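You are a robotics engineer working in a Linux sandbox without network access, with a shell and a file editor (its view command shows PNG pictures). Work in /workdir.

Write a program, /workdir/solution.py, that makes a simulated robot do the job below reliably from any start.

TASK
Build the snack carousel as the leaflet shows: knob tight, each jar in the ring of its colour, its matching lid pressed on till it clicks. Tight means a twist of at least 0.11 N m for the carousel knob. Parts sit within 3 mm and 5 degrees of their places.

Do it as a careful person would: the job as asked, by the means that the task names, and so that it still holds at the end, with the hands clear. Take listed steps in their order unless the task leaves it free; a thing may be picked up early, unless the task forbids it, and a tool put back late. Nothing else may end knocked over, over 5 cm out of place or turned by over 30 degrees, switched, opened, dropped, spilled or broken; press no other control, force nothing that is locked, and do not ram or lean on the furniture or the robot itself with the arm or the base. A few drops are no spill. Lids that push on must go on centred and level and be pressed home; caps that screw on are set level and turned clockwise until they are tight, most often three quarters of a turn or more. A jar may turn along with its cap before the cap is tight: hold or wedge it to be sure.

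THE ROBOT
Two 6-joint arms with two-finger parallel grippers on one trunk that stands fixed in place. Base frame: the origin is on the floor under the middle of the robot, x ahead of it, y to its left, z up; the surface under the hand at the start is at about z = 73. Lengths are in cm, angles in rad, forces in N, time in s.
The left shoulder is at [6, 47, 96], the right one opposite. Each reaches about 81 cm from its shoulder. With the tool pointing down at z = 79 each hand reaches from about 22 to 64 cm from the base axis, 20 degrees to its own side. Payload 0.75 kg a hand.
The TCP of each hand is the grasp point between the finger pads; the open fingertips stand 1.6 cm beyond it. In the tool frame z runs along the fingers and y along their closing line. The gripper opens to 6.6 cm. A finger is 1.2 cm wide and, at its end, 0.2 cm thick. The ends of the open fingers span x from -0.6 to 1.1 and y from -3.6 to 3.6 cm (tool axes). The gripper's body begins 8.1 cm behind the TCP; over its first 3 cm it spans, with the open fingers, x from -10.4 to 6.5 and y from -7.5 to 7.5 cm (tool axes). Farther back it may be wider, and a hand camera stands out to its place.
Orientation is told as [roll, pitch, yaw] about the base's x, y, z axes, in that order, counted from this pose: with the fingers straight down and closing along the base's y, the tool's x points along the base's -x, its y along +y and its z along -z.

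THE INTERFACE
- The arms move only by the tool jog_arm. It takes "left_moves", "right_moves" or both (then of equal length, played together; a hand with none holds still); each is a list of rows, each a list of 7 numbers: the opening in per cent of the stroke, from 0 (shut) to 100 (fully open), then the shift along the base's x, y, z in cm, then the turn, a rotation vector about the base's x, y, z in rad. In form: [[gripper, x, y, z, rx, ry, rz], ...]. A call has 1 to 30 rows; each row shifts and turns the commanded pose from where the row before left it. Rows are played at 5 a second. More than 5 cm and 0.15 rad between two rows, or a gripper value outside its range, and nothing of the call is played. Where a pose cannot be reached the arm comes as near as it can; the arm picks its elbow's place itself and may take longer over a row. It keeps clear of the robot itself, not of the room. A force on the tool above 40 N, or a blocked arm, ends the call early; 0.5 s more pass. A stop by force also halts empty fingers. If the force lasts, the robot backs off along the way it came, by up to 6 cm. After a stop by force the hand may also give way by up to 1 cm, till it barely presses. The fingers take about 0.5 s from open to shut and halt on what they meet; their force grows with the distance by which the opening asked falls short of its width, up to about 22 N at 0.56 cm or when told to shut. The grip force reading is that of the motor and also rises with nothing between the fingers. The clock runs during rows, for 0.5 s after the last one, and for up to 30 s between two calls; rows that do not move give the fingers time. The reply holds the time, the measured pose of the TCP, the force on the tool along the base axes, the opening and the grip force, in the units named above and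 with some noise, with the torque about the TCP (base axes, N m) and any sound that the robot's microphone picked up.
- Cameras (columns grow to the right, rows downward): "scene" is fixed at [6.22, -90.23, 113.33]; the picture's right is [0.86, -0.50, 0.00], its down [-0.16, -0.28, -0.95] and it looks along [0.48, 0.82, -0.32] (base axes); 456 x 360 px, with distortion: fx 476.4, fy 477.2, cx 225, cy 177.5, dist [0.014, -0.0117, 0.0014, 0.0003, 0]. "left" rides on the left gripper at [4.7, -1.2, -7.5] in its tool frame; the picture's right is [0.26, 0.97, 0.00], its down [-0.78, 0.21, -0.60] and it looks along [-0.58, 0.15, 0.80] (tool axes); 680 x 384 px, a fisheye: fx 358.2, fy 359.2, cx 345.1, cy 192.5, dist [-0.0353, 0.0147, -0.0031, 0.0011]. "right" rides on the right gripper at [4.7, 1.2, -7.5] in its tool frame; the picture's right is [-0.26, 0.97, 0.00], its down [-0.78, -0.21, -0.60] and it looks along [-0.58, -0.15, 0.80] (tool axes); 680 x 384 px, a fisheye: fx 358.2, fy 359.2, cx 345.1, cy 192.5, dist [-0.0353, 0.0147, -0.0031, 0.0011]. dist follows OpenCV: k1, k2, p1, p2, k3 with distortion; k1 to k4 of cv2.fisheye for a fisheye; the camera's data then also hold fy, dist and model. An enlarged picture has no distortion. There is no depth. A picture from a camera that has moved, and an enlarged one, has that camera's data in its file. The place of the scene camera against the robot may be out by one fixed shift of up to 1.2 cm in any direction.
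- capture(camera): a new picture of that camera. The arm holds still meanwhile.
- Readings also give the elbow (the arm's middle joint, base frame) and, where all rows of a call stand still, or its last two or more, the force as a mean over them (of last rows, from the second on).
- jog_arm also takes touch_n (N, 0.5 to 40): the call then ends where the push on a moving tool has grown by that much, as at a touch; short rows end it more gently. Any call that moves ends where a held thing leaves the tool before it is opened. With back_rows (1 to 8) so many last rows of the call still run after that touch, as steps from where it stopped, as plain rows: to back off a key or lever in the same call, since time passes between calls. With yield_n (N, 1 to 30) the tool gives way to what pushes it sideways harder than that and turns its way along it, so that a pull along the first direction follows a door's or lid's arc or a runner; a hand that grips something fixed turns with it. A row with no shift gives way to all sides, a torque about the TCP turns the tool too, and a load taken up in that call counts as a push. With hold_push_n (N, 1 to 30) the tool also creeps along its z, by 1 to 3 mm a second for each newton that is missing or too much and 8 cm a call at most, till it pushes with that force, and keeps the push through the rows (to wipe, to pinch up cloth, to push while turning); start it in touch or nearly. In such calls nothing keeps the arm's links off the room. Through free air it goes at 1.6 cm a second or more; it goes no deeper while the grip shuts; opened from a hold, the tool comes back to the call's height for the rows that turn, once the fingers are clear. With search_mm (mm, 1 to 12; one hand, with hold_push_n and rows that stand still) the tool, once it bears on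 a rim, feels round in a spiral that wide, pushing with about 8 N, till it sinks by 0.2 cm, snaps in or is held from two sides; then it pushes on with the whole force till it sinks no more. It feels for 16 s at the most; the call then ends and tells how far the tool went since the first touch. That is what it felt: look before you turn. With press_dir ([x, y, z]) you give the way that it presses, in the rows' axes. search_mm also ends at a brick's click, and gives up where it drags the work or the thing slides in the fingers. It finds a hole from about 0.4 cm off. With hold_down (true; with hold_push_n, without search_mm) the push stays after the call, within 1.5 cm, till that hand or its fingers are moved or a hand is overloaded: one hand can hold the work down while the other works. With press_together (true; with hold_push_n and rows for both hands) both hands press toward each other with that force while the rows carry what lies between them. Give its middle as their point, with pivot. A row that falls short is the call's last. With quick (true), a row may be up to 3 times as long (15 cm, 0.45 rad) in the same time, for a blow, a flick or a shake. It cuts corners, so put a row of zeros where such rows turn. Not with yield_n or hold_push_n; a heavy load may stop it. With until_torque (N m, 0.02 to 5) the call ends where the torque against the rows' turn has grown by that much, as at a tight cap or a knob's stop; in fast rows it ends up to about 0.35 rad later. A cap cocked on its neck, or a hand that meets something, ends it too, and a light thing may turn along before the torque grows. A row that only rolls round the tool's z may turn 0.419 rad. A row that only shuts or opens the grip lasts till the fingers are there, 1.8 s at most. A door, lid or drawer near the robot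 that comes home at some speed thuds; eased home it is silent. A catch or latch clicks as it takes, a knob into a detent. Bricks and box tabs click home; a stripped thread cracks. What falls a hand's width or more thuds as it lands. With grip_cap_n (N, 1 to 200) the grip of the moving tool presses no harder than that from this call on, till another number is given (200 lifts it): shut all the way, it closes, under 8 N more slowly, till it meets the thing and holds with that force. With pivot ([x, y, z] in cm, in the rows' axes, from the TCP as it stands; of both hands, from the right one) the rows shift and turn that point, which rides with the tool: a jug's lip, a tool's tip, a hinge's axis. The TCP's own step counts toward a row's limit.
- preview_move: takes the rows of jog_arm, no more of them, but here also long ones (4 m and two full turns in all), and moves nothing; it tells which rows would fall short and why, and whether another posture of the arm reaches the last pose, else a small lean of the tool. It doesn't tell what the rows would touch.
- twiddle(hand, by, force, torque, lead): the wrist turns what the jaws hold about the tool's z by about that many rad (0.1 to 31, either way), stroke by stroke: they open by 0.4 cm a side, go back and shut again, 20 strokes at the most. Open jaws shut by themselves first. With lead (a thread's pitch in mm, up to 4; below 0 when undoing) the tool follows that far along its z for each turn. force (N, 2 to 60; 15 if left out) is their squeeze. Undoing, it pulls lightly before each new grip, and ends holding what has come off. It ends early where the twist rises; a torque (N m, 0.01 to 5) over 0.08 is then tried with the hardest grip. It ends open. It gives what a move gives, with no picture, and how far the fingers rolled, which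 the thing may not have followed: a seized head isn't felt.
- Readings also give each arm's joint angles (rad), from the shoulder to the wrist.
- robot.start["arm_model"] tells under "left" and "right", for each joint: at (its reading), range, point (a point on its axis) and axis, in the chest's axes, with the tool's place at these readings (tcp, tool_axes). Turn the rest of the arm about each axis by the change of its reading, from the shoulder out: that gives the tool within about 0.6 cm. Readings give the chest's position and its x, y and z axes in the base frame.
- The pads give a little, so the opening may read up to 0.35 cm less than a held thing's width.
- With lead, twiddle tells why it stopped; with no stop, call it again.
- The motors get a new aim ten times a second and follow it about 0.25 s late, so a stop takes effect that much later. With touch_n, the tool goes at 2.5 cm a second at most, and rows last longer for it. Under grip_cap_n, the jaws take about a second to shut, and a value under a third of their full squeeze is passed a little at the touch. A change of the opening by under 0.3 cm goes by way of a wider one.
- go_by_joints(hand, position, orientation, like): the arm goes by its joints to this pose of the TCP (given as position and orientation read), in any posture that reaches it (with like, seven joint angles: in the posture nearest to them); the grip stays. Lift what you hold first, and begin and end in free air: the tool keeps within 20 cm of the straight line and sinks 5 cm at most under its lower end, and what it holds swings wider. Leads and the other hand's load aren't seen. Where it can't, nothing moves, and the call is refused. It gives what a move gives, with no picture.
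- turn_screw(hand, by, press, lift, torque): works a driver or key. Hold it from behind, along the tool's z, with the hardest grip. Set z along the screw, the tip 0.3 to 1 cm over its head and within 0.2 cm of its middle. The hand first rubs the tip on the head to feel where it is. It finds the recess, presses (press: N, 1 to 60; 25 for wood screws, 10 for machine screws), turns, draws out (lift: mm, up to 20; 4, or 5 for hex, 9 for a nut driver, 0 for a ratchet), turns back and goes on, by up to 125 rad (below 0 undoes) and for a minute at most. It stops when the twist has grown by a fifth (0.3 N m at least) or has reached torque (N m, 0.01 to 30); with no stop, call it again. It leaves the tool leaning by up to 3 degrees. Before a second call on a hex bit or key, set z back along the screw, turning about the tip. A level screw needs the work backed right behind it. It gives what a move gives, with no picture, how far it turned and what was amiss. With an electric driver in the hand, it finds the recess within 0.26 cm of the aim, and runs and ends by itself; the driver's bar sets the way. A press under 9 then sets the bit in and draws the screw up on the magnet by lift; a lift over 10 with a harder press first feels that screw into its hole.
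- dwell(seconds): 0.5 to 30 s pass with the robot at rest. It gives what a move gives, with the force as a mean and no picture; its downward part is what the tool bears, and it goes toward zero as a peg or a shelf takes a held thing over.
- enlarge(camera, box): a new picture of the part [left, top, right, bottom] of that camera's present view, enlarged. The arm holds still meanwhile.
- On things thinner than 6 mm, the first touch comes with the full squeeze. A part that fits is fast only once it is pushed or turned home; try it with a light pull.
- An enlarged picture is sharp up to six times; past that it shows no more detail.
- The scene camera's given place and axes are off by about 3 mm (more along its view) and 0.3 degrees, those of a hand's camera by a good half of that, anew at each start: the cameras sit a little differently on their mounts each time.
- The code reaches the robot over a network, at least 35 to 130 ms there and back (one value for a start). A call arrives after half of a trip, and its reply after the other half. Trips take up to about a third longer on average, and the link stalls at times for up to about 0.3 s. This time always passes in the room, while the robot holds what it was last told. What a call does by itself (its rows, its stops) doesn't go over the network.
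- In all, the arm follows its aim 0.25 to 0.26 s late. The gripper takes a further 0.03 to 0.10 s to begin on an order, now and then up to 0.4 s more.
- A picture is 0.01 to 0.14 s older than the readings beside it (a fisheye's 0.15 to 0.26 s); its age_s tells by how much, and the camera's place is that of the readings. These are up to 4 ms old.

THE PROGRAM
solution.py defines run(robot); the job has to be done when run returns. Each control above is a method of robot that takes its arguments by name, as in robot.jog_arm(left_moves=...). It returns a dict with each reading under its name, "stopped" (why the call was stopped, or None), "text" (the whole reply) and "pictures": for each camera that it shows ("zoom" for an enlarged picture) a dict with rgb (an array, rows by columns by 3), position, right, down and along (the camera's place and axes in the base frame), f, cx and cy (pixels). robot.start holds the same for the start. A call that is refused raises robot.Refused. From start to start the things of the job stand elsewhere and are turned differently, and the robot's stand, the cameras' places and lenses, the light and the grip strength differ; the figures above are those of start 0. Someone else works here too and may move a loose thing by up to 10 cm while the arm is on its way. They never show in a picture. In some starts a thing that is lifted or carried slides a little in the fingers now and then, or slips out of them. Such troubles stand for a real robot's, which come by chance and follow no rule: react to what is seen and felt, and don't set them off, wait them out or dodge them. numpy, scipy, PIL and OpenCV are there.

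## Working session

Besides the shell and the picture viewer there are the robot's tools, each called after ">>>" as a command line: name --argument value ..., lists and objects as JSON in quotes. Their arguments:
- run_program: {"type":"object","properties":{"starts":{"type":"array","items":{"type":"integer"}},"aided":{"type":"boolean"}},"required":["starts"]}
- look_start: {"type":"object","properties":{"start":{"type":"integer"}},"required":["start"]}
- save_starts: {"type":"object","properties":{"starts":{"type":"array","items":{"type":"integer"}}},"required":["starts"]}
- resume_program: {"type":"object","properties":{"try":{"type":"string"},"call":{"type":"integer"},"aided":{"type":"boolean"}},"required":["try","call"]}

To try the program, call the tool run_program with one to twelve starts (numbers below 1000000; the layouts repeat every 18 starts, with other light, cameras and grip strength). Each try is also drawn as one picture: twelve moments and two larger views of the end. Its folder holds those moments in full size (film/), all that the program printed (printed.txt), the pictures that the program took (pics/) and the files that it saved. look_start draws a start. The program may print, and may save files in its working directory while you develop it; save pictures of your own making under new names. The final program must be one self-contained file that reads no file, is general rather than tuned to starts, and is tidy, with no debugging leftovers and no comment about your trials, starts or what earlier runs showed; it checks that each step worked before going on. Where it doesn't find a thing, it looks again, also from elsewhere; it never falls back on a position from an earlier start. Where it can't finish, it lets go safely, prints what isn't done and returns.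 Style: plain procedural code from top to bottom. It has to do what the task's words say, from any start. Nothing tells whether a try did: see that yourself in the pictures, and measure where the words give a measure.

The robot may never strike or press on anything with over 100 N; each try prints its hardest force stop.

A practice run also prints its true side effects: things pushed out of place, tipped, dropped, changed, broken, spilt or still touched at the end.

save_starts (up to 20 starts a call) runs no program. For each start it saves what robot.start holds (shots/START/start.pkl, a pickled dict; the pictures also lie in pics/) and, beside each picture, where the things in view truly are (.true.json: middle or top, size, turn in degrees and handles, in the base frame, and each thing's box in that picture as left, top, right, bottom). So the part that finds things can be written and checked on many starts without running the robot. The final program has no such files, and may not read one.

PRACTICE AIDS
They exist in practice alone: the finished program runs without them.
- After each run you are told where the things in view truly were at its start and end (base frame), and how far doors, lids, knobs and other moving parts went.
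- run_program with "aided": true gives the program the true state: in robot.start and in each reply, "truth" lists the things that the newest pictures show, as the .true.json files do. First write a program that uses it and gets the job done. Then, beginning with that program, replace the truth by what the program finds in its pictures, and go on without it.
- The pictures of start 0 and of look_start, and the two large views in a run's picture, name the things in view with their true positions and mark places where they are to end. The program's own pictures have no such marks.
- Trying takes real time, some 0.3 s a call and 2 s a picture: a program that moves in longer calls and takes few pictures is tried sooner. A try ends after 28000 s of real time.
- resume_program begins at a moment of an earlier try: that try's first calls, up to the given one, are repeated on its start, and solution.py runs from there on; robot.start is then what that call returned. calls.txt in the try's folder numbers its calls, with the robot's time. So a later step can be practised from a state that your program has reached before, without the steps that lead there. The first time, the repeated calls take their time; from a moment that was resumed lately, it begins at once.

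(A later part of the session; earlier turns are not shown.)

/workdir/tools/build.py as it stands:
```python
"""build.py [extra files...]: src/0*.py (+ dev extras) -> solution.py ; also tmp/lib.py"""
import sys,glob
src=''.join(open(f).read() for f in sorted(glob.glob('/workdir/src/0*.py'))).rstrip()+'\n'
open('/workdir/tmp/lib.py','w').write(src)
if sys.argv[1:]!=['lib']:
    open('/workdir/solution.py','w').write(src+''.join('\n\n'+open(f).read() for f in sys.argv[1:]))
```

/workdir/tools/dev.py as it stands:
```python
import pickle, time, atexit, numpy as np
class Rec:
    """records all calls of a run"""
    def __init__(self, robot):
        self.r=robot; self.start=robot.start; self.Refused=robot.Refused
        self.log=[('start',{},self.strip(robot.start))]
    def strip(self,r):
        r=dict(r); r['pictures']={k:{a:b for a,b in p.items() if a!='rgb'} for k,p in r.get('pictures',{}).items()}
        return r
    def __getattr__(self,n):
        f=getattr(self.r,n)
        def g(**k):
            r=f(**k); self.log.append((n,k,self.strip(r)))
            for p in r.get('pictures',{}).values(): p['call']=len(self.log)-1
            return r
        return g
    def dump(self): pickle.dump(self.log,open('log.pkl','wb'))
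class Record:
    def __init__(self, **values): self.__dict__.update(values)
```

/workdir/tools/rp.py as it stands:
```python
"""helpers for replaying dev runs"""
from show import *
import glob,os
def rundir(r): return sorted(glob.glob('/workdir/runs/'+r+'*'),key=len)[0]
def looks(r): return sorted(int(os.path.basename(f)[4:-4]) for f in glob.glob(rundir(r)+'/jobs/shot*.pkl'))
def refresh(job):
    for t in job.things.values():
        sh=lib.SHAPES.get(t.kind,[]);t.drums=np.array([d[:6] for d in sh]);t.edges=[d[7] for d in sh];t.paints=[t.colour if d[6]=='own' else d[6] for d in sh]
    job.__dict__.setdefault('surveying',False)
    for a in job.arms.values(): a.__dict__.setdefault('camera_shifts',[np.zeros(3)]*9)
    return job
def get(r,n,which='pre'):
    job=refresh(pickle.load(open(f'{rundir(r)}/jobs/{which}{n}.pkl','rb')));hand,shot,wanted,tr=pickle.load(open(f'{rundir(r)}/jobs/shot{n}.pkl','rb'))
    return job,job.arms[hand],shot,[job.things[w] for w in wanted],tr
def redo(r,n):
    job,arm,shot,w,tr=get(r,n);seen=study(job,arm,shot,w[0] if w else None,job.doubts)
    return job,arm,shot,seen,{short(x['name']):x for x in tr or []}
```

```bash
cd /workdir && cat src/02_geometry.py src/03_filter.py src/04_vision.py
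```

```text
# ---------------------------------------------------------------- geometry
# A pose is a 4 x 4 matrix. All helpers also take stacks of poses.

def unit(v):
    return v / (np.linalg.norm(v, axis=-1, keepdims=True) + 1e-12)


def turn(vector):
    vector = np.array(vector, float)
    return Rotation.from_rotvec(vector.reshape(-1, 3)).as_matrix().reshape(vector.shape + (3,))


def turn_vector(axes):
    return Rotation.from_matrix(axes.reshape(-1, 3, 3)).as_rotvec().reshape(axes.shape[:-1])


def make_pose(place=(0, 0, 0), axes=np.eye(3)):
    place = np.asarray(place, float)
    pose = np.zeros(np.broadcast_shapes(place.shape[:-1], axes.shape[:-2]) + (4, 4))
    pose[..., :3, :3], pose[..., :3, 3], pose[..., 3, 3] = axes, place, 1
    return pose


def spun(angle):
    return make_pose(axes=turn(np.multiply.outer(angle, UP)))


def raised(height):
    return make_pose(np.multiply.outer(height, UP))


def nudge(pose, step):
    """Shifts the pose by step[:3] and turns it by step[3:] about its own origin."""
    return make_pose(pose[..., :3, 3] + step[..., :3], turn(step[..., 3:]) @ pose[..., :3, :3])


def step_between(first, second):
    """The step that nudges the first pose into the second."""
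    axes = second[..., :3, :3] @ np.swapaxes(first[..., :3, :3], -1, -2)
    return np.concatenate([second[..., :3, 3] - first[..., :3, 3], turn_vector(axes)], -1)


def carry(pose, points):
    return points @ np.swapaxes(pose[..., :3, :3], -1, -2) + pose[..., None, :3, 3]


def tilt_of(pose):
    return np.arccos(np.clip(pose[..., 2, 2], -1, 1))


def heading(vector):
    return np.arctan2(vector[..., 1], vector[..., 0])


def wrap(angle):
    return (angle + np.pi) % (2 * np.pi) - np.pi


def grid(*ranges):
    return np.stack(np.meshgrid(*ranges, indexing="ij"), -1).reshape(-1, len(ranges))


# -------------------------------------------------------------- kinematics

def links(arm, joints):
    """Elbow, wrist and tool pose at these joint angles."""
    q = np.moveaxis(np.asarray(joints), -1, 0)[..., None]
    waist = turn(arm.sign * q[0] * UP)
    elbow = arm.shoulder + waist @ turn(q[1] * LEFT) @ UPPER_ARM
    forearm = waist @ turn((q[1] + q[2] - np.pi / 2) * LEFT)
    wrist = elbow + FOREARM * forearm[..., 0]
    hand = forearm @ turn(arm.sign * q[3] * AHEAD) @ turn(q[4] * LEFT) @ turn(arm.sign * q[5] * AHEAD)
    return elbow, wrist, make_pose(wrist + HAND_LENGTH * hand[..., 0], hand @ TOOL_IN_HAND)


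def joints_for(arm, pose):
    """Joint angles (elbow up, wrist bent down) for a tool pose; nan where it is out of reach."""
    wrist = pose[..., :3, 3] - HAND_LENGTH * pose[..., :3, 2] - arm.shoulder
    span, upper = np.linalg.norm(wrist, axis=-1), np.linalg.norm(UPPER_ARM)
    rise = np.arcsin(wrist[..., 2] / span)
    at_shoulder = np.arccos(np.clip((span ** 2 + upper ** 2 - FOREARM ** 2) / (2 * span * upper), -1, 1))
    at_wrist = np.arccos(np.clip((span ** 2 + FOREARM ** 2 - upper ** 2) / (2 * span * FOREARM), -1, 1))
    shoulder = np.arctan2(UPPER_ARM[2], UPPER_ARM[0]) - rise - at_shoulder
    pitch = at_wrist - rise
    forearm = turn(np.multiply.outer(heading(wrist), UP)) @ turn(np.multiply.outer(pitch, LEFT))
    hand = np.swapaxes(forearm, -1, -2) @ pose[..., :3, :3] @ TOOL_IN_HAND.T
    joints = np.stack([arm.sign * heading(wrist), shoulder, pitch - shoulder + np.pi / 2,
                       arm.sign * np.arctan2(hand[..., 1, 0], -hand[..., 2, 0]),
                       np.arccos(np.clip(hand[..., 0, 0], -1, 1)),
                       arm.sign * np.arctan2(hand[..., 0, 1], hand[..., 0, 2])], -1)
    return np.where((span < upper + FOREARM)[..., None], joints, np.nan)


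# -------------------------------------------------------------- the filter
# The state holds each arm's errors and each thing's pose on its carrier: the room (None), a
# hand or another thing. Functions of the state also take a stack of states.

def new_job(robot):
    job = Record(robot=robot, arms={}, things={}, heard="", leaflet_end=-28, at_work=None, mover=None,
                 surveying=False, carousel_seen=False)
    size = 0
    for name, sign in (("left", -1), ("right", 1)):
        model = robot.start["arm_model"][name]
        tool, camera = reported_tool(robot.start, name), reported_camera(robot.start["pictures"][name])
        job.arms[name] = Record(
            name=name, kind="arm", sign=sign, slot=np.arange(size, size + len(ARM_DOUBT)),
            shoulder=np.add(model["point"][1], robot.start["chest position"]),
            limits=np.array(model["range"])[JOINTS], command=make_pose(tool[:3, 3] + 0.8 * UP, TOOL_DOWN),
            sense=np.zeros(6), grip=100, held=None, burden=0.0, balance=None, camera_shifts=[],
            camera=make_pose(CAMERA_PLACE * [1, sign, 1], (inv(tool) @ camera)[:3, :3]))
        size += len(ARM_DOUBT)
    names = ["board", "base", "turntable"] + [f"{c} {kind}" for kind in ("lid", "jar") for c in COLOURS]
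    for name in names + ["bearing", "column", "knob"]:
        colour, _, kind = name.rpartition(" ")
        shape = SHAPES.get(kind, [])
        *pinch, width = GRIPS.get(kind, [0])
        job.things[name] = Record(
            name=name, kind=kind, colour=colour, slot=np.arange(size, size + 6), anchor=np.eye(4),
            carrier=None, known=False, resting=False, done=False, sightings=0, misses=0, worth=0, setbacks=0,
            drums=np.array([drum[:6] for drum in shape]), edges=[drum[7] for drum in shape],
            paints=[colour if drum[6] == "own" else drum[6] for drum in shape], pinch=pinch, width=width)
        size += 6
    job.state, job.spread = np.zeros(size), np.zeros((size, size))
    take_readings(job, robot.start)
    for arm in job.arms.values():
        arm.aim = arm.joints
        forget(job, arm.slot, ARM_DOUBT)
    put(job, job.things["board"], None, make_pose([44, 0, TABLE_HEIGHT + BOARD[2]]), doubt_of(6, 0, 0, 0.08))
    job.things["board"].resting = True
    return job


def reported_tool(reply, name):
    axes = Rotation.from_euler("xyz", reply[name + "_orientation"]).as_matrix() @ TOOL_DOWN
    return make_pose(reply[name + "_position"], axes)


def reported_camera(shot):
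    axes = np.transpose([shot["right"], shot["down"], shot["along"]])
    return make_pose(shot["position"], turn(turn_vector(axes)))


def refine_joints(arm, tool):
    """A pose of the tool is read more finely than the joint angles are."""
    joints = joints_for(arm, tool)
    if np.abs(joints - arm.joints).max() < 0.02:
        arm.joints = joints


def take_readings(job, reply):
    for arm in job.arms.values():
        arm.joints = np.array(reply[arm.name + "_joint angles"])[JOINTS]
        refine_joints(arm, reported_tool(reply, arm.name))
        arm.opening, arm.squeeze = reply[arm.name + "_opening"], reply[arm.name + "_gripper_force"]
        arm.load = np.r_[reply[arm.name + "_ft_force"], reply[arm.name + "_moment"]]


def pose_of(item, state):
    """Where a thing, or an arm's tool, truly is."""
    if item is None:
        return np.eye(4)
    own = state[..., item.slot]
    if item.kind == "arm":
        return make_pose(own[..., SHIFT]) @ links(item, item.joints + own[..., OFFSETS] + own[..., PLAY])[2]
    return pose_of(item.carrier, state) @ nudge(item.anchor, own)


def mount_of(arm, state):
    return nudge(arm.camera, state[..., arm.slot[MOUNT]])


def camera_of(arm, state):
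    return pose_of(arm, state) @ mount_of(arm, state)


def where(job, item):
    return pose_of(item, job.state)


def linearise(measure, state):
    values = measure(np.vstack([state, state + 1e-5 * np.eye(len(state))]))
    return values[0], (values[1:] - values[0]).T / 1e-5


def believe(job, measure, doubt):
    """Takes in that measure(state) is zero, to within doubt (deviations or a covariance)."""
    state = job.state
    for _ in range(3):
        value, slope = linearise(measure, state)
        noise = doubt if np.ndim(doubt) == 2 else np.diag(np.square(doubt) * np.ones(len(value)))
        gain = job.spread @ slope.T @ inv(slope @ job.spread @ slope.T + noise)
        state = job.state - gain @ (value + slope @ (job.state - state))
    keep = np.eye(len(state)) - gain @ slope
    job.state, job.spread = state, keep @ job.spread @ keep.T + gain @ noise @ gain.T


def forget(job, slot, doubt):
    job.state[slot] = job.spread[slot] = job.spread[:, slot] = 0
    loosen(job, slot, doubt)


def loosen(job, slot, doubt):
    job.spread[slot, slot] += np.square(doubt)


def loose_slot(thing):
    """The numbers that change when the thing is pushed: the fitted turntable shifts only with the base."""
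    if thing.kind == "turntable" and thing.done:
        return np.r_[thing.carrier.slot[:2], thing.slot[2:]]
    return thing.slot


def put(job, thing, carrier, pose, doubt):
    """Starts afresh with the thing at this pose on its carrier."""
    thing.carrier, thing.anchor, thing.known, thing.resting, thing.misses = carrier, pose, True, False, 0
    forget(job, thing.slot, doubt)


def hand_over(job, thing, carrier, doubt):
    """Gives the thing, where it is, to another carrier."""
    def on_carrier(state):
        return inv(pose_of(carrier, state)) @ pose_of(thing, state)

    anchor = on_carrier(job.state)
    change = np.eye(len(job.state))
    change[thing.slot] = linearise(lambda state: step_between(anchor, on_carrier(state)), job.state)[1]
    job.spread = change @ job.spread @ change.T
    job.state[thing.slot] = 0
    thing.carrier, thing.anchor, thing.resting = carrier, anchor, False
    loosen(job, thing.slot, doubt)


def doubt_of(place, tilt, height=None, yaw=None):
    return np.array([place, place, place if height is None else height, tilt, tilt, tilt if yaw is None else yaw])


# ---------------------------------------------------------------- pictures
# Points, rays and poses are in the camera's frame here.

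def new_picture(job, arm, shot):
    rgb = shot["rgb"].astype(np.float32) / 255
    if arm.balance is None:
        hue, saturation, value = cv2.split(cv2.cvtColor(rgb, cv2.COLOR_RGB2HSV))
        wood = (hue > 18) & (hue < 58) & (saturation > 0.28) & (saturation < 0.6) & (value > 0.45)
        if wood.mean() > 0.05:
            arm.balance = WOOD_RGB / np.median(rgb[wood], 0)
    balanced = cv2.GaussianBlur(rgb, (0, 0), 0.6) * np.float32(1 if arm.balance is None else arm.balance)
    hue, saturation, value = cv2.split(cv2.cvtColor(balanced, cv2.COLOR_RGB2HSV))
    channels = (np.where(hue > 340, hue - 360, hue), saturation, value)
    paints = [np.prod([np.clip(np.minimum((channel - a) / (b - a), (d - channel) / (d - c)), 0, 1)
                       for channel, (a, b, c, d) in zip(channels, limits)], 0)
              for limits in [*PAINTS.values(), YELLOW_IN_GLARE]]
    paints[1] = np.maximum(paints[1], paints.pop())
    picture = Record(arm=arm, focal=np.array([shot["f"], shot["fy"]]), centre=np.array([shot["cx"], shot["cy"]]),
                     lens=np.r_[np.array(shot["dist"])[::-1], 1], size=np.array(value.shape[::-1]), value=value,
                     smooth=cv2.GaussianBlur(np.sqrt(rgb), (0, 0), 0.7), paints=np.array(paints))
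    rays = rays_through(picture, grid(*[np.arange(1.5, length, 4) for length in picture.size]))
    covered = behind_fingers(job, arm, 100 * rays).reshape(picture.size // 4).T
    picture.open = ~np.kron(covered, np.ones((4, 4), bool))
    picture.open[:3] = picture.open[-3:] = picture.open[:, :3] = picture.open[:, -3:] = False
    picture.edge_gaps = edge_gaps(picture.smooth)
    return picture


def edge_gaps(image):
    """For each of eight directions, how far each pixel is from an edge that runs that way."""
    rates = np.array([cv2.Sobel(image, cv2.CV_32F, *order) for order in ((1, 0), (0, 1))])
    across, down = np.take_along_axis(rates, np.square(rates).sum(0).argmax(-1)[None, ..., None], -1)[..., 0]
    edges = cv2.Canny(np.int16(1000 * across), np.int16(1000 * down), 70, 140, L2gradient=True) > 0
    runs = np.arctan2(across, -down) * 8 / np.pi
    return np.array([cv2.distanceTransform(np.uint8(~edges | (np.abs((runs - way + 4) % 8 - 4) > 0.9)), cv2.DIST_L2, 3)
                     for way in range(8)])


def project(picture, points):
    out = np.hypot(points[..., 0], points[..., 1]) + 1e-9
    angle = np.arctan2(out, points[..., 2])
    scale = angle * np.polyval(picture.lens, angle * angle) / out
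    return points[..., :2] * scale[..., None] * picture.focal + picture.centre


def rays_through(picture, pixels):
    flat = (pixels - picture.centre) / picture.focal
    angle = bent = norm(flat, axis=-1, keepdims=True)
    for _ in range(4):
        angle = bent / np.polyval(picture.lens, angle * angle)
    return np.concatenate([unit(flat) * np.sin(angle), np.cos(angle)], -1)


def cells_of(picture, points):
    pixels = np.clip(project(picture, points) + 0.5, 0, picture.size - 1).astype(int)
    return pixels[..., 1], pixels[..., 0]


def behind_fingers(job, arm, points, margin=0.1):
    """Whether a finger, taken as a wedge with five faces, hides each point."""
    mount = mount_of(arm, job.state)
    x, y, z = np.vstack([mount[:3, 3], carry(mount, points)]).T
    back = FINGERTIP - z
    covered = np.zeros(len(points), bool)
    for side in (-1, 1):
        out = side * y - arm.opening / 2
        beyond = np.array([-back, .104 * back - out, out - .51 - .4 * back,
                           -.13 - .37 * back - x, x - .76 - .23 * back]) - margin
        eye, change = beyond[:, :1], beyond[:, 1:] - beyond[:, :1] + 1e-12
        enter = np.where(change < 0, -eye / change, 0).max(0)
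        leave = np.where(change > 0, -eye / change, 1).min(0)
        covered |= np.maximum(enter, 0) < np.minimum(leave, 1)
    return covered


def cast(thing, pose, rays, grow=0.0):
    """How far each ray goes till it meets each drum of the thing; inf where it misses."""
    eye, rays = inv(pose)[:3, 3], rays @ pose[:3, :3] + 1e-9
    x, y, outer, inner, low, high = thing.drums.T[..., None]
    flat = rays[:, 0] ** 2 + rays[:, 1] ** 2
    middle = ((x - eye[0]) * rays[:, 0] + (y - eye[1]) * rays[:, 1]) / flat
    miss = (x - eye[0]) ** 2 + (y - eye[1]) ** 2 - middle ** 2 * flat
    through, hollow = (np.sqrt(np.maximum(radius ** 2 - miss, 0) / flat)
                       for radius in (outer + grow, np.maximum(inner - grow, 0) * (inner > 0)))
    ends = (low - grow - eye[2]) / rays[:, 2], (high + grow - eye[2]) / rays[:, 2]
    enter = np.maximum(np.minimum(*ends), middle - through)
    enter = np.where(np.abs(enter - middle) < hollow, middle + hollow, enter)
    return np.where((0 < enter) & (enter < np.minimum(np.maximum(*ends), middle + through)), enter, np.inf)


def seen_pose(picture, thing, state):
    return inv(camera_of(picture.arm, state)) @ pose_of(thing, state)


def others_in(job, picture, thing):
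    to_camera = inv(camera_of(picture.arm, job.state))
    return [(other, to_camera @ where(job, other)) for other in job.things.values()
            if other.known and not other.misses and other is not thing and other.kind != "board"]


def behind(others, points, grow=0.1):
    covered = np.zeros(len(points), bool)
    for other, pose in others:
        covered |= cast(other, pose, unit(points), grow).min(0) < norm(points, axis=1)
    return covered


def size_of(thing):
    """Radius and height."""
    return (BOARD[0], 0) if thing.kind == "board" else (thing.drums[:, 2].max(), thing.drums[:, 5].max())


def marks_of(thing, pose):
    """Points on and round the thing, and a paint for each: it has it (1), lacks it (-1) or is a snack (0)."""
    numbers = list(PAINTS)
    if thing.kind == "board":
        points = grid(np.arange(-21, 22, 2.8), np.arange(-42, 43, 2.8), [0])
        roles = np.where((np.abs(points) < BOARD).all(1), 1, -1)
        return carry(pose, points), np.full(len(points), numbers.index("wood")), roles
    radius, height = size_of(thing)
    height = 2 if thing.kind == "base" else height
    middle = pose[:3, 3] + pose[:3, 2] * height / 2
    count = 56 if thing.kind == "turntable" else 24
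    angles = np.linspace(-1.25, 1.25, count) * np.arcsin(min(np.hypot(radius, height / 2) / norm(middle), 0.85))
    across = unit(np.cross(middle, [0.1, 1, 0]))
    rays = turn(grid(angles, angles) @ [across, np.cross(unit(middle), across)]) @ unit(middle)
    depths = cast(thing, pose, rays)
    hit = np.isfinite(depths.min(0))
    paint = np.array([numbers.index(name) + 1 if name else 0 for name in thing.paints])[depths.argmin(0)] * hit
    nearby = cv2.dilate(paint.reshape(count, count).astype(np.uint8), np.ones((5, 5))).ravel()
    roles = np.where(paint > 0, 1, np.where((nearby > 0) & (hit == (thing.kind == "turntable")), -1, 0))
    keep = (roles != 0) | (hit & (thing.kind == "jar"))
    points = rays * np.where(hit, depths.min(0), norm(middle))[:, None]
    return points[keep], np.where(paint > 0, paint, nearby)[keep] - 1, roles[keep]


def match_shape(picture, others, thing, pose, spread, rounds=6, paint_weight=1.0):
    """Tries poses round this one. Gives the best, how well its paints agree and how much of it shows."""
    points, paint, roles = marks_of(thing, pose)
    rim, along = outline(picture, thing, pose)
    if not (roles > 0).any() or not len(rim):
        return Record(pose=pose, score=0, cover=0, shown=0, whole=0)
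    unhidden = ~behind(others, points * np.where(roles < 0, 1.3, 1)[:, None], 0)
    rim_unhidden = ~behind(others, carry(pose, rim), 0)
    runs = heading(project(picture, carry(pose, rim + 0.01 * along)) - project(picture, carry(pose, rim)))
    ways = np.round(runs * 8 / np.pi).astype(int) % 8
    firmness = inv(spread + 1e-9 * np.eye(6))
    draw = np.random.default_rng(0)
    best = np.zeros((1, 6))
    for _ in range(rounds):
        scatter = draw.multivariate_normal(np.zeros(6), spread, 160, check_valid="ignore")
        steps = np.vstack([np.zeros(6), best, np.resize(best, scatter.shape) + scatter])
        poses = nudge(pose, steps)
        rows, columns = cells_of(picture, carry(poses, rim))
        blur = max(1.5, 0.35 * np.hypot(rows.std(0), columns.std(0)).mean())
        on = picture.open[rows, columns] & rim_unhidden
        nearness = (on / (1 + (picture.edge_gaps[ways, rows, columns] / blur) ** 2)).sum(1) / (on.sum(1) + 8)
        rows, columns = cells_of(picture, carry(poses @ inv(pose), points))
        shown, painted = picture.open[rows, columns] & unhidden, picture.paints[paint, rows, columns]
        on, off = shown & (roles > 0), shown & (roles < 0)
        covers = (painted * on).sum(1) / (on.sum(1) + 0.05 * (roles > 0).sum() + 1)
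        scores = covers - (painted * off).sum(1) / (off.sum(1) + 1)
        order = np.argsort(0.004 * (steps @ firmness * steps).sum(1) - paint_weight * scores - nearness)
        best, spread = steps[order[:4]], 0.45 * np.cov(steps[order[:16]].T) + 0.08 * spread
    top = order[0]
    shades = picture.value[rows[top], columns[top]][shown[top] & (roles == (thing.kind != "jar"))]
    dim, bright = np.percentile(np.r_[shades, 1], [30, 85])
    return Record(pose=poses[top], score=scores[top], cover=covers[top], evenness=dim / bright,
                  shown=on[[0, top]].sum(1).min() / (roles > 0).sum(), whole=shown[top].mean())


def segments(ends, gap):
    """Points and directions along straight edges."""
    points = [np.linspace(a, b, int(norm(b - a) / gap) + 3)[1:-1] for a, b in ends]
    directions = [np.tile(unit(b - a), (len(run), 1)) for run, (a, b) in zip(points, ends)]
    return np.vstack(points), np.vstack(directions)


def outline(picture, thing, pose):
    """Points and directions along the edges of the thing that face the camera, in its own frame."""
    eye = inv(pose)[:3, 3]
    if thing.kind == "board":
        corners = np.array([[1, 1, 0], [-1, 1, 0], [-1, -1, 0], [1, -1, 0], [1, 1, 0]]) * BOARD
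        return segments([(a, b) for a, b in zip(corners, corners[1:]) if (a + b) @ (eye - a) < 0], 0.8)
    if thing.kind == "arm":
        corners = np.array([[-2.05, .55, -3.6], [-.133, .01, 1.6], [.8, .58, 1.4], [1.79, 2.32, -3.2]])
        corners = (corners + thing.opening / 2 * LEFT) * [[[1, 1, 1]], [[1, -1, 1]]]
        return segments(corners.reshape(4, 2, 3), 0.2)
    points, directions = [np.zeros((0, 3))], [np.zeros((0, 3))]
    for (x, y, outer, inner, low, high), edges in zip(thing.drums, thing.edges):
        near = heading(eye - [x, y, 0])
        half = np.arccos(min(1, outer / np.hypot(eye[0] - x, eye[1] - y)))
        gap = max(4 * norm(eye - [x, y, high]) / picture.focal[0], outer / 14)
        for key, radius, height, first, last in (
                ("t", outer, high, -np.pi, np.pi), ("b", outer, low, -half, half),
                ("h", inner, high, -1.2, 1.2 if "f" in edges else 5), ("f", inner, low, 2, 2 * np.pi - 2)):
            if key in edges:
                a = near + np.arange(first + gap / radius / 2, last, gap / radius)
                points.append(np.c_[x + radius * np.cos(a), y + radius * np.sin(a), height + 0 * a])
                directions.append(np.c_[-np.sin(a), np.cos(a), 0 * a])
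        for a in (near - half, near + half) if "s" in edges and half > 0 else ():
            heights = np.arange(low + gap / 2, high, 1.4 * gap)
            points.append(grid([x + outer * np.cos(a)], [y + outer * np.sin(a)], heights))
            directions.append(np.tile(UP, (len(heights), 1)))
    points, directions = np.vstack(points), np.vstack(directions)
    shown = ~behind([(thing, pose)], carry(pose, points), -0.02)
    return points[shown], directions[shown]


def find_edges(picture, points, directions, reach):
    """Looks across the outline at each point: the edge's offset in pixels, its strength, pixels per cm."""
    pixels = project(picture, points)
    along = unit(project(picture, points + 0.01 * directions) - pixels)
    across = along[:, ::-1] * [-1, 1]
    steps = np.arange(-np.ceil(reach) - 1.5, np.ceil(reach) + 1.6, 0.5)
    profile = 0
    for shift in (-1.3, 0, 1.3):
        spots = np.float32((pixels + shift * along)[:, None] + steps[:, None] * across[:, None])
        profile += cv2.remap(picture.smooth, spots, None, cv2.INTER_LINEAR, borderMode=cv2.BORDER_REPLICATE) / 3
    slope = norm(profile[:, 2:] - profile[:, :-2], axis=2)
    trio = np.array([slope[:, :-2], slope[:, 1:-1], slope[:, 2:]])
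    peaks = trio[1] * ((trio[1] >= trio[0]) & (trio[1] > trio[2]))
    best = np.argmax(np.sqrt(peaks) * np.exp(-1.2 * (steps[2:-2] / reach) ** 2), 1)
    before, peak, after = trio[:, np.arange(len(best)), best]
    offsets = steps[2:-2][best] + np.clip((before - after) / np.minimum(before - 2 * peak + after, -1e-9), -1, 1) / 4
    rates = np.transpose([((project(picture, points + 0.01 * axis) - pixels) * across).sum(1) for axis in np.eye(3)])
    return offsets, np.clip((peaks[np.arange(len(best)), best] - 0.012) / 0.035, 0, 1), 100 * rates


def fit_outline(job, picture, others, thing, pose, expected, spread, reach):
    """Draws the thing's outline from this pose onto the picture's edges, held by what is expected."""
    firmness = inv(spread + 1e-9 * np.eye(6))
    blur = np.hypot(0.6, 0.03 * picture.focal[0] / max(norm(pose[:3, 3]), 8))
    for width in np.r_[np.geomspace(max(reach, 3 * blur), 3 * blur, 4), 3 * blur]:
        points, directions = outline(picture, thing, pose)
        points, directions = carry(pose, points), directions @ pose[:3, :3].T
        pixels = project(picture, points)
        shown = ((pixels > 4) & (pixels < picture.size - 5)).all(1)
        if thing.kind != "arm":
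            shown &= ~behind(others, points) & ~behind_fingers(job, picture.arm, points)
        if shown.sum() < 14:
            return None
        offsets, strength, rates = find_edges(picture, points[shown], directions[shown], width)
        slope = np.c_[rates, np.cross(points[shown] - pose[:3, 3], rates)]
        step = np.zeros(6)
        for _ in range(5):
            agreement = strength / (1 + ((offsets - slope @ step) / (0.45 * width)) ** 2) ** 2
            weighted = slope.T * agreement * min(1, 25 / shown.sum()) / blur ** 2
            step = np.linalg.solve(weighted @ slope + firmness,
                                   weighted @ offsets + firmness @ step_between(pose, expected))
        pose = nudge(pose, step)
    values, vectors = np.linalg.eigh(weighted @ slope + 1e-6 * np.eye(6))
    scale = (vectors * np.sqrt(values)).T
    rest = vectors.T @ weighted @ (offsets - slope @ step) / np.sqrt(values)
    off = scale @ step_between(pose, expected) - rest
    return Record(pose=pose, scale=scale, rest=rest, score=agreement.mean(), shown=shown.mean(),
                  surprise=off @ inv(scale @ spread @ scale.T + np.eye(6)) @ off)


def expect(job, picture, thing, doubt=0.0):
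    """Where the camera should see the thing, and the covariance of that, with this doubt added."""
    pose = seen_pose(picture, thing, job.state)
    slope = linearise(lambda state: step_between(pose, seen_pose(picture, thing, state)), job.state)[1]
    added = slope[:, loose_slot(thing)] * doubt
    return pose, slope @ job.spread @ slope.T + added @ added.T


def take_in(job, picture, thing, fit):
    believe(job, lambda state: step_between(fit.pose, seen_pose(picture, thing, state)) @ fit.scale.T - fit.rest, 1)


def turned_spread(axes, doubt):
    both = np.kron(np.eye(2), axes)
    return both * np.square(doubt) @ both.T
```

```bash
cd /workdir && cat tools/replay.py tools/ed.py tools/survey_test.py dev/harness.py; cat runs/024_start15/printed.txt; ls runs/024_start15/pics | wc -l; ls dev tools
```

```text
"""replay.py run n: replays the first n pictures of a run without harness (survey) -> tmp/a.png"""
from rp import *
import json
def shots(r):
    out=[]
    for f in sorted(glob.glob(rundir(r)+'/pics/*.json'),key=lambda f:int(os.path.basename(f).split('_')[0])):
        n,h=os.path.basename(f)[:-5].split('_')
        if h in('left','right'): s=json.load(open(f));s['rgb']=cv2.imread(f[:-4]+'png')[:,:,::-1];out.append((int(n),h,s))
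    return out
def fresh(r):
    st=pickle.load(open('/workdir/shots/%d/start.pkl'%(int(r.split('start')[1])%18),'rb'));return new_job(Record(start=st))
def feed(job,h,s,opening=6.6,*a):
    arm=job.arms[h];arm.joints=joints_for(arm,reported_camera(s)@inv(arm.camera));arm.opening=opening
    return study(job,arm,s,*a)
if __name__=='__main__':
    r=sys.argv[1];job=fresh(r);job.surveying=True;ims=[]
    for n,h,s in [x for x in shots(r) if x[0]][:int(sys.argv[2])]:
        seen=feed(job,h,s);print(n,h,seen);ims.append(overlay(job,job.arms[h],s,seen,1))
    mont(ims[int(sys.argv[3]):],'/workdir/tmp/a.png',2,1)
import re
def sub(f,a,b):
    p='/workdir/'+f;s=open(p).read();assert s.count(a)==1,(f,s.count(a),a[:60]);open(p,'w').write(s.replace(a,b))
def func(f,name,new):
    """replace a top-level function"""
    p='/workdir/'+f;s=open(p).read();m=re.search(r'^def %s\(.*?(?=^def |^# ---|\Z)'%name,s,re.S|re.M);assert m,name
    open(p,'w').write(s[:m.start()]+(new.strip('\n')+'\n\n\n' if new else '')+s[m.end():])
from show import *
import glob
verbose='-v' in sys.argv;C=[]
for run in [a for a in sys.argv[1:] if a[0]!='-']:
    s=int(run.split('start')[1]);log,pics=load(run);TT=true_things(s);job=new_job(Record(start=log[0][2]));ims=[];t0=time.time()
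    tg=try_guess
    def spy(job,picture,thing,pose,doubt):
        f=tg(job,picture,thing,pose,doubt)
        if f:
            T=camera_of(picture.arm,job.state)@f.pose;c=T[:3,3]+T[:3,2]*size_of(thing)[1]/2;b=where(job,job.things['board']);c=(inv(b)@np.r_[c,1])[:2]+TT['board']['centre'][:2]
            near=min(TT,key=lambda n:norm(c-TT[n]['centre'][:2]) if n!='board' else 99);d=norm(c-TT[near]['centre'][:2])
            C.append(dict(s=s,i=i,name=thing.name,kind=thing.kind,near=near if d<5 else '-',good=near==thing.name and d<2 and (tilt_of(T)>1)==(TT[near]['tilt']>50),m=f.match.score,e=f.score,even=f.match.evenness,shown=f.match.shown,lying=tilt_of(T)>1,dist=norm(f.pose[:3,3]),worth=f.worth))
        return f
    lib.try_guess=spy
    for i in ([5,4,3,2,1,0,11,10,8,6] if '010_' in run else list(range(0,26,4))+list(range(43,69,4))):
        p=dict(pics[i],rgb=rgb(pics[i]));arm=job.arms[p['hand']];take_readings(job,p['reading'])
        seen=study(job,arm,p,job.things.values());ims.append(overlay(job,arm,p,seen))
    E=errors(job,TT)
    print(run,'%.0fs'%(time.time()-t0),'unknown',[n for n,t in job.things.items() if not t.known],'median err',np.median(np.abs(list(E.values())),0))
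    for n,e in E.items():
        t=job.things[n];tl=tilt_of(where(job,t))/DEGREE
        if verbose or norm(e)>.25 or abs(tl-TT[n]['tilt'])>2.5 or t.misses: print('   ',n,e,'tilt %.0f/%d'%(tl,TT[n]['tilt']),t.sightings,t.misses)
    if verbose:
        for a in job.arms.values(): print(job.state[a.slot[:6]]/DEGREE,job.state[a.slot[6:12]],np.sqrt(np.diag(job.spread))[a.slot[:6]]/DEGREE,np.sqrt(np.diag(job.spread))[a.slot[6:12]])
    mont(ims,f'tmp/s{s}.png',3,.92)
pickle.dump(C,open(f'tmp/cand{s}.pkl','wb'))
import sys,os,pickle,traceback,time; sys.path.insert(0,'/workdir/tools')
from dev import Rec,Record
np.set_printoptions(precision=2,suppress=True,linewidth=200)
def short(n): return n.replace('carousel ','').replace(' snack','').replace('jar lid','lid').replace(' ring','')
def dev_middle(job,t):
    T=where(job,t);h={'knob':3.3,'lid':2.7,'base':14.2,'board':-.9,'bearing':.9,'turntable':3.9}.get(t.kind) or size_of(t)[1];return T[:3,3]+T[:3,2]*h/2
def ncall(job): return job.robot.first+len(job.robot.log)-1
def save_job(job,name):
    r=job.robot;job.robot=None;pickle.dump(job,open(name,'wb'));job.robot=r
def mark(job,name=''):
    save_job(job,f'jobs/at{ncall(job)}.pkl');print(f'## {name} call {ncall(job)}')
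def dev_overlay(job,arm,shot,seen=(),sc=1.5):
    pic=new_picture(job,arm,shot);im=cv2.resize(shot['rgb'][:,:,::-1],None,fx=sc,fy=sc,interpolation=cv2.INTER_CUBIC)
    for t in job.things.values():
        if not t.known: continue
        T=seen_pose(pic,t,job.state);X=carry(T,outline(pic,t,T)[0]);X=X[X[:,2]>0]
        if len(X): X=X[~behind(others_in(job,pic,t),X,0)&~behind_fingers(job,arm,X,0)]
        for u in project(pic,X): cv2.circle(im,tuple(np.clip(np.round((u+.5)*sc-.5),-9,9999).astype(int)),1,(255,0,255) if t.name in seen else (0,0,255) if t.misses else (255,255,0),-1)
    return im
def look(job,arm,wanted=None,doubts=(0.0,)):
    r=job.robot.capture(camera=arm.name);shot=r['pictures'][arm.name];n=ncall(job)
    job.doubts=doubts;save_job(job,f'jobs/pre{n}.pkl');pickle.dump((arm.name,shot,[wanted.name] if wanted else [],r.get('truth')),open(f'jobs/shot{n}.pkl','wb'))
    seen=study(job,arm,shot,wanted,doubts);save_job(job,f'jobs/at{n}.pkl')
    print(f'  look {n}',arm.name[0],' '.join(''.join(w[:2] for w in s.split()) for s in seen),'| miss',[t.name for t in job.things.values() if t.misses])
    return seen
def dev_job(robot,resume=None):
    os.makedirs('jobs',exist_ok=True);robot=Rec(robot);robot.first=0
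    if resume is None: return new_job(robot)
    job=pickle.load(open(f'/workdir/runs/{resume[0]}/jobs/go{resume[1]}.pkl','rb'));job.robot=robot;robot.first=resume[1];return job
def last(job): return job.robot.log[-1][2]
def tell(job,arm,what=''):
    r=[r for n,k,r in job.robot.log if 'left_position' in r][-1];known=('left','right','chest','time_s','text','pictures','truth')
    print(f'  {ncall(job)} {what} t={r["time_s"]} lag',step_between(aimed_pose(job,arm),where(job,arm))*[1,1,1,57,57,57],'F',arm.load,'open',arm.opening,r[arm.name+'_gripper_force'],{k:v for k,v in r.items() if not k.startswith(known) and v is not None})
def run(robot):
    job=dev_job(robot,RESUME)
    try: main(job)
    except Exception: traceback.print_exc(file=sys.stdout)
    finally: job.robot.dump()
RESUME=None
def tru(job,*names):
    tr={short(t['name']):t for t in last(job).get('truth',[])};print('    truth',*[f"{n} {tr[n]['centre']} y{tr[n]['yaw']:.0f} t{tr[n]['tilt']}" for n in names if n in tr])

def traced(name,things=()):
    f=globals()[name]
    def g(job,*a,**k):
        arm=next((x for x in a if getattr(x,'kind','')=='arm'),None)
        if name not in('ease_down','slide_down','press_on','check_seated'): print(f'> {name} @{ncall(job)}',*[x.name if hasattr(x,'name') else np.round(np.array(x)/DEGREE) if isinstance(x,(tuple,float)) else '' for x in a])
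        if name=='advance': save_job(job,f'jobs/go{ncall(job)}.pkl')
        r=f(job,*a,**k)
        if name in('bring_over','ease_down','check_seated','slide_down','press_on'):
            t=job.at_work;c=seat_of(job,t)[0];tr={short(x['name']):x for x in last(job).get('truth',[])}
            print(f'< {name} misfit',np.array(misfit(job,t))*[1,1,57.3],'lag %.2f'%held_back(job,arm),job.heard,*(['err',dev_middle(job,t)-dev_middle(job,c)-tr[t.name]['centre']+tr[c.name]['centre'],'tilt',tr[t.name]['tilt']] if t.name in tr and c.name in tr else []))
        return r
    globals()[name]=g
for _n in 'advance recover take bring_over ease_down slide_down press_on tighten check_seated turn_turntable set_aside view_carousel'.split(): traced(_n)
_follow=follow;MOVES=[]
def follow(job,arm,path,speed=1.0,free=True):
    a=links(arm,arm.joints)[2];_follow(job,arm,path,speed,free);b=links(arm,path[-1])[2]
    MOVES.append(np.r_[ncall(job),arm.sign,free,step_between(a,b),step_between(b,links(arm,arm.joints)[2]),b[:3,3]])
    if len(MOVES)%20==0: np.save('moves.npy',np.array(MOVES))
def main(job):
    if RESUME is not None: globals()['survey']=lambda job:None
    build(job)
Setback: the left arm does not reach there.
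Setback: the left arm does not reach there.
Setback: the left arm does not reach there.
Setback: the left arm does not reach there.
Setback: the left arm does not reach there.
Setback: the left arm does not reach there.
Setback: the left arm does not reach there.
Giving up: the column could not be fitted.
Not done: column, knob, red jar, yellow jar, green jar, blue jar, purple jar, red lid, yellow lid, green lid, blue lid, purple lid.
78
dev:
collect.py
e1.py
e2.py
e3.py
e4.py
e5.py
harness.py
moves.py
ramps.py

tools:
__pycache__
basepath.py
bias.py
build.py
calls.py
cands.py
cases.py
colstat.py
crop.py
data.py
dev.py
dims.py
dims2.py
dims3.py
dry.py
ed.py
errfit.py
fake.py
fingers.py
fingers2.py
held_test.py
kin.py
lagdata.py
mont.py
ov.py
pinch.py
plan_test.py
replay.py
rp.py
scores.py
show.py
summ.sh
survey_test.py
truepose.py
vis.py
```

```bash
cd /workdir/tools && export OMP_NUM_THREADS=1 && python3 build.py lib >/dev/null; time python3 replay.py 024_start15 10 4; cat fake.py dry.py rp.py
```

```text
4 right ['board']
6 right ['board', 'base', 'blue jar', 'yellow lid', 'purple lid', 'red lid', 'purple jar']
9 right ['board', 'blue jar', 'purple jar', 'red jar', 'green jar']
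11 right ['board', 'base', 'red jar', 'green jar', 'blue jar', 'purple jar', 'green lid', 'blue lid']
14 right ['base', 'green lid', 'blue lid', 'red jar', 'green jar', 'purple jar']
17 right ['red lid', 'yellow lid', 'blue lid', 'red jar', 'green jar', 'blue jar', 'purple jar']
19 left []
22 left ['board', 'red lid', 'purple lid', 'turntable', 'knob']
25 left ['board', 'base', 'turntable', 'turntable']
28 left ['board', 'base', 'turntable', 'blue lid', 'green jar', 'knob', 'bearing']
from show import *
def fake_job(s):
    st=pickle.load(open(f'/workdir/shots/{s}/start.pkl','rb'));job=new_job(Record(start=st));TT=true_things(s)
    put(job,job.things['board'],None,make_pose([*TT['board']['centre'][:2],73.9]),doubt_of(0,0))
    for n,t in job.things.items():
        if n=='board': continue
        if n not in TT: print('  no truth',s,n);continue
        c=np.array(TT[n]['centre']);tl=TT[n]['tilt']
        if tl>50: T=make_pose(c,turn(np.pi/2*AHEAD))@raised(-3.5)
        elif tl>3:
            b,o=beyond_board(job,c);T=make_pose(c,turn(tl*DEGREE*np.cross(UP,o)))@raised(-TT[n]['size'][2]/2)
        else: T=make_pose([*c[:2],TT[n]['foot_top_z'][0]])@spun((TT[n]['yaw']-90)*DEGREE)
        put(job,t,None,T,doubt_of(0,0))
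    return job
"""whole program on a kinematic fake robot (no pictures, no physics)"""
from fake import *
import traceback
V='-v' in sys.argv
S=Record()
def play(job,arm,aims):
    S.t+=len(aims)*.2+.75;S.calls+=1;job.mover=arm
    arm.aim=arm.joints=np.array(aims[-1]);arm.opening=arm.grip*STROKE/100;arm.load=np.zeros(6);arm.squeeze=0
    if arm.grip==0 and job.at_work is not None: arm.opening=GRIPS[job.at_work.kind][2];arm.squeeze=30
    if arm.burden<-15: job.heard+='snap'
    if job.at_work is not None and job.at_work.kind=='knob' and arm.grip==0 and not arm.held:
        S.k+=1;arm.load[5]=.8*(S.k>10)
    T=links(arm,arm.aim)[2]
    return {arm.name+'_position':T[:3,3],arm.name+'_orientation':Rotation.from_matrix(T[:3,:3]@TOOL_DOWN.T).as_euler('xyz')}
def look(job,arm,wanted=None,doubts=()):
    S.pics+=1;job.carousel_seen=True
    return [n for n,t in job.things.items() if t.known]
lib.play=play;lib.look=look
def wrap_(name):
    f=getattr(lib,name)
    def g(job,*a,**k):
        r=f(job,*a,**k)
        if name=='take': S.out.append('%s %s %d/%d'%(''.join(w[:2] for w in a[1].name.split()),a[0].name[0],*np.round(np.array(a[2][:2])/DEGREE)))
        if name=='bring_over': S.out[-1]+='>%d'%round(a[1]/DEGREE)
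        if name=='plan_sweep': S.out.append('sw%d'%round(r[1]/DEGREE))
        if name=='set_aside': S.out.append('aside')
        return r
    setattr(lib,name,g)
for n in ('take','bring_over','plan_sweep','set_aside'): wrap_(n)
for s in [int(a) for a in sys.argv[1:] if a[0]!='-']:
    job=fake_job(s);S.t=S.calls=S.pics=S.k=0;S.out=[];t0=time.time()
    try: lib.build(job)
    except Exception: traceback.print_exc(-2,file=sys.stdout);break
    print(f'== {s} cpu {time.time()-t0:.0f} t {S.t:.0f} calls {S.calls} pics {S.pics} undone',[n for n,t in job.things.items() if not t.done and n not in('board','base')],' | '.join(S.out),flush=True)
"""helpers for replaying dev runs"""
from show import *
import glob,os
def rundir(r): return sorted(glob.glob('/workdir/runs/'+r+'*'),key=len)[0]
def looks(r): return sorted(int(os.path.basename(f)[4:-4]) for f in glob.glob(rundir(r)+'/jobs/shot*.pkl'))
def refresh(job):
    for t in job.things.values():
        sh=lib.SHAPES.get(t.kind,[]);t.drums=np.array([d[:6] for d in sh]);t.edges=[d[7] for d in sh];t.paints=[t.colour if d[6]=='own' else d[6] for d in sh]
    job.__dict__.setdefault('surveying',False)
    for a in job.arms.values(): a.__dict__.setdefault('camera_shifts',[np.zeros(3)]*9)
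    return job
def get(r,n,which='pre'):
    job=refresh(pickle.load(open(f'{rundir(r)}/jobs/{which}{n}.pkl','rb')));hand,shot,wanted,tr=pickle.load(open(f'{rundir(r)}/jobs/shot{n}.pkl','rb'))
    return job,job.arms[hand],shot,[job.things[w] for w in wanted],tr
def redo(r,n):
    job,arm,shot,w,tr=get(r,n);seen=study(job,arm,shot,w[0] if w else None,job.doubts)
    return job,arm,shot,seen,{short(x['name']):x for x in tr or []}
real	0m18.378s
user	0m17.859s
sys	0m0.424s
```

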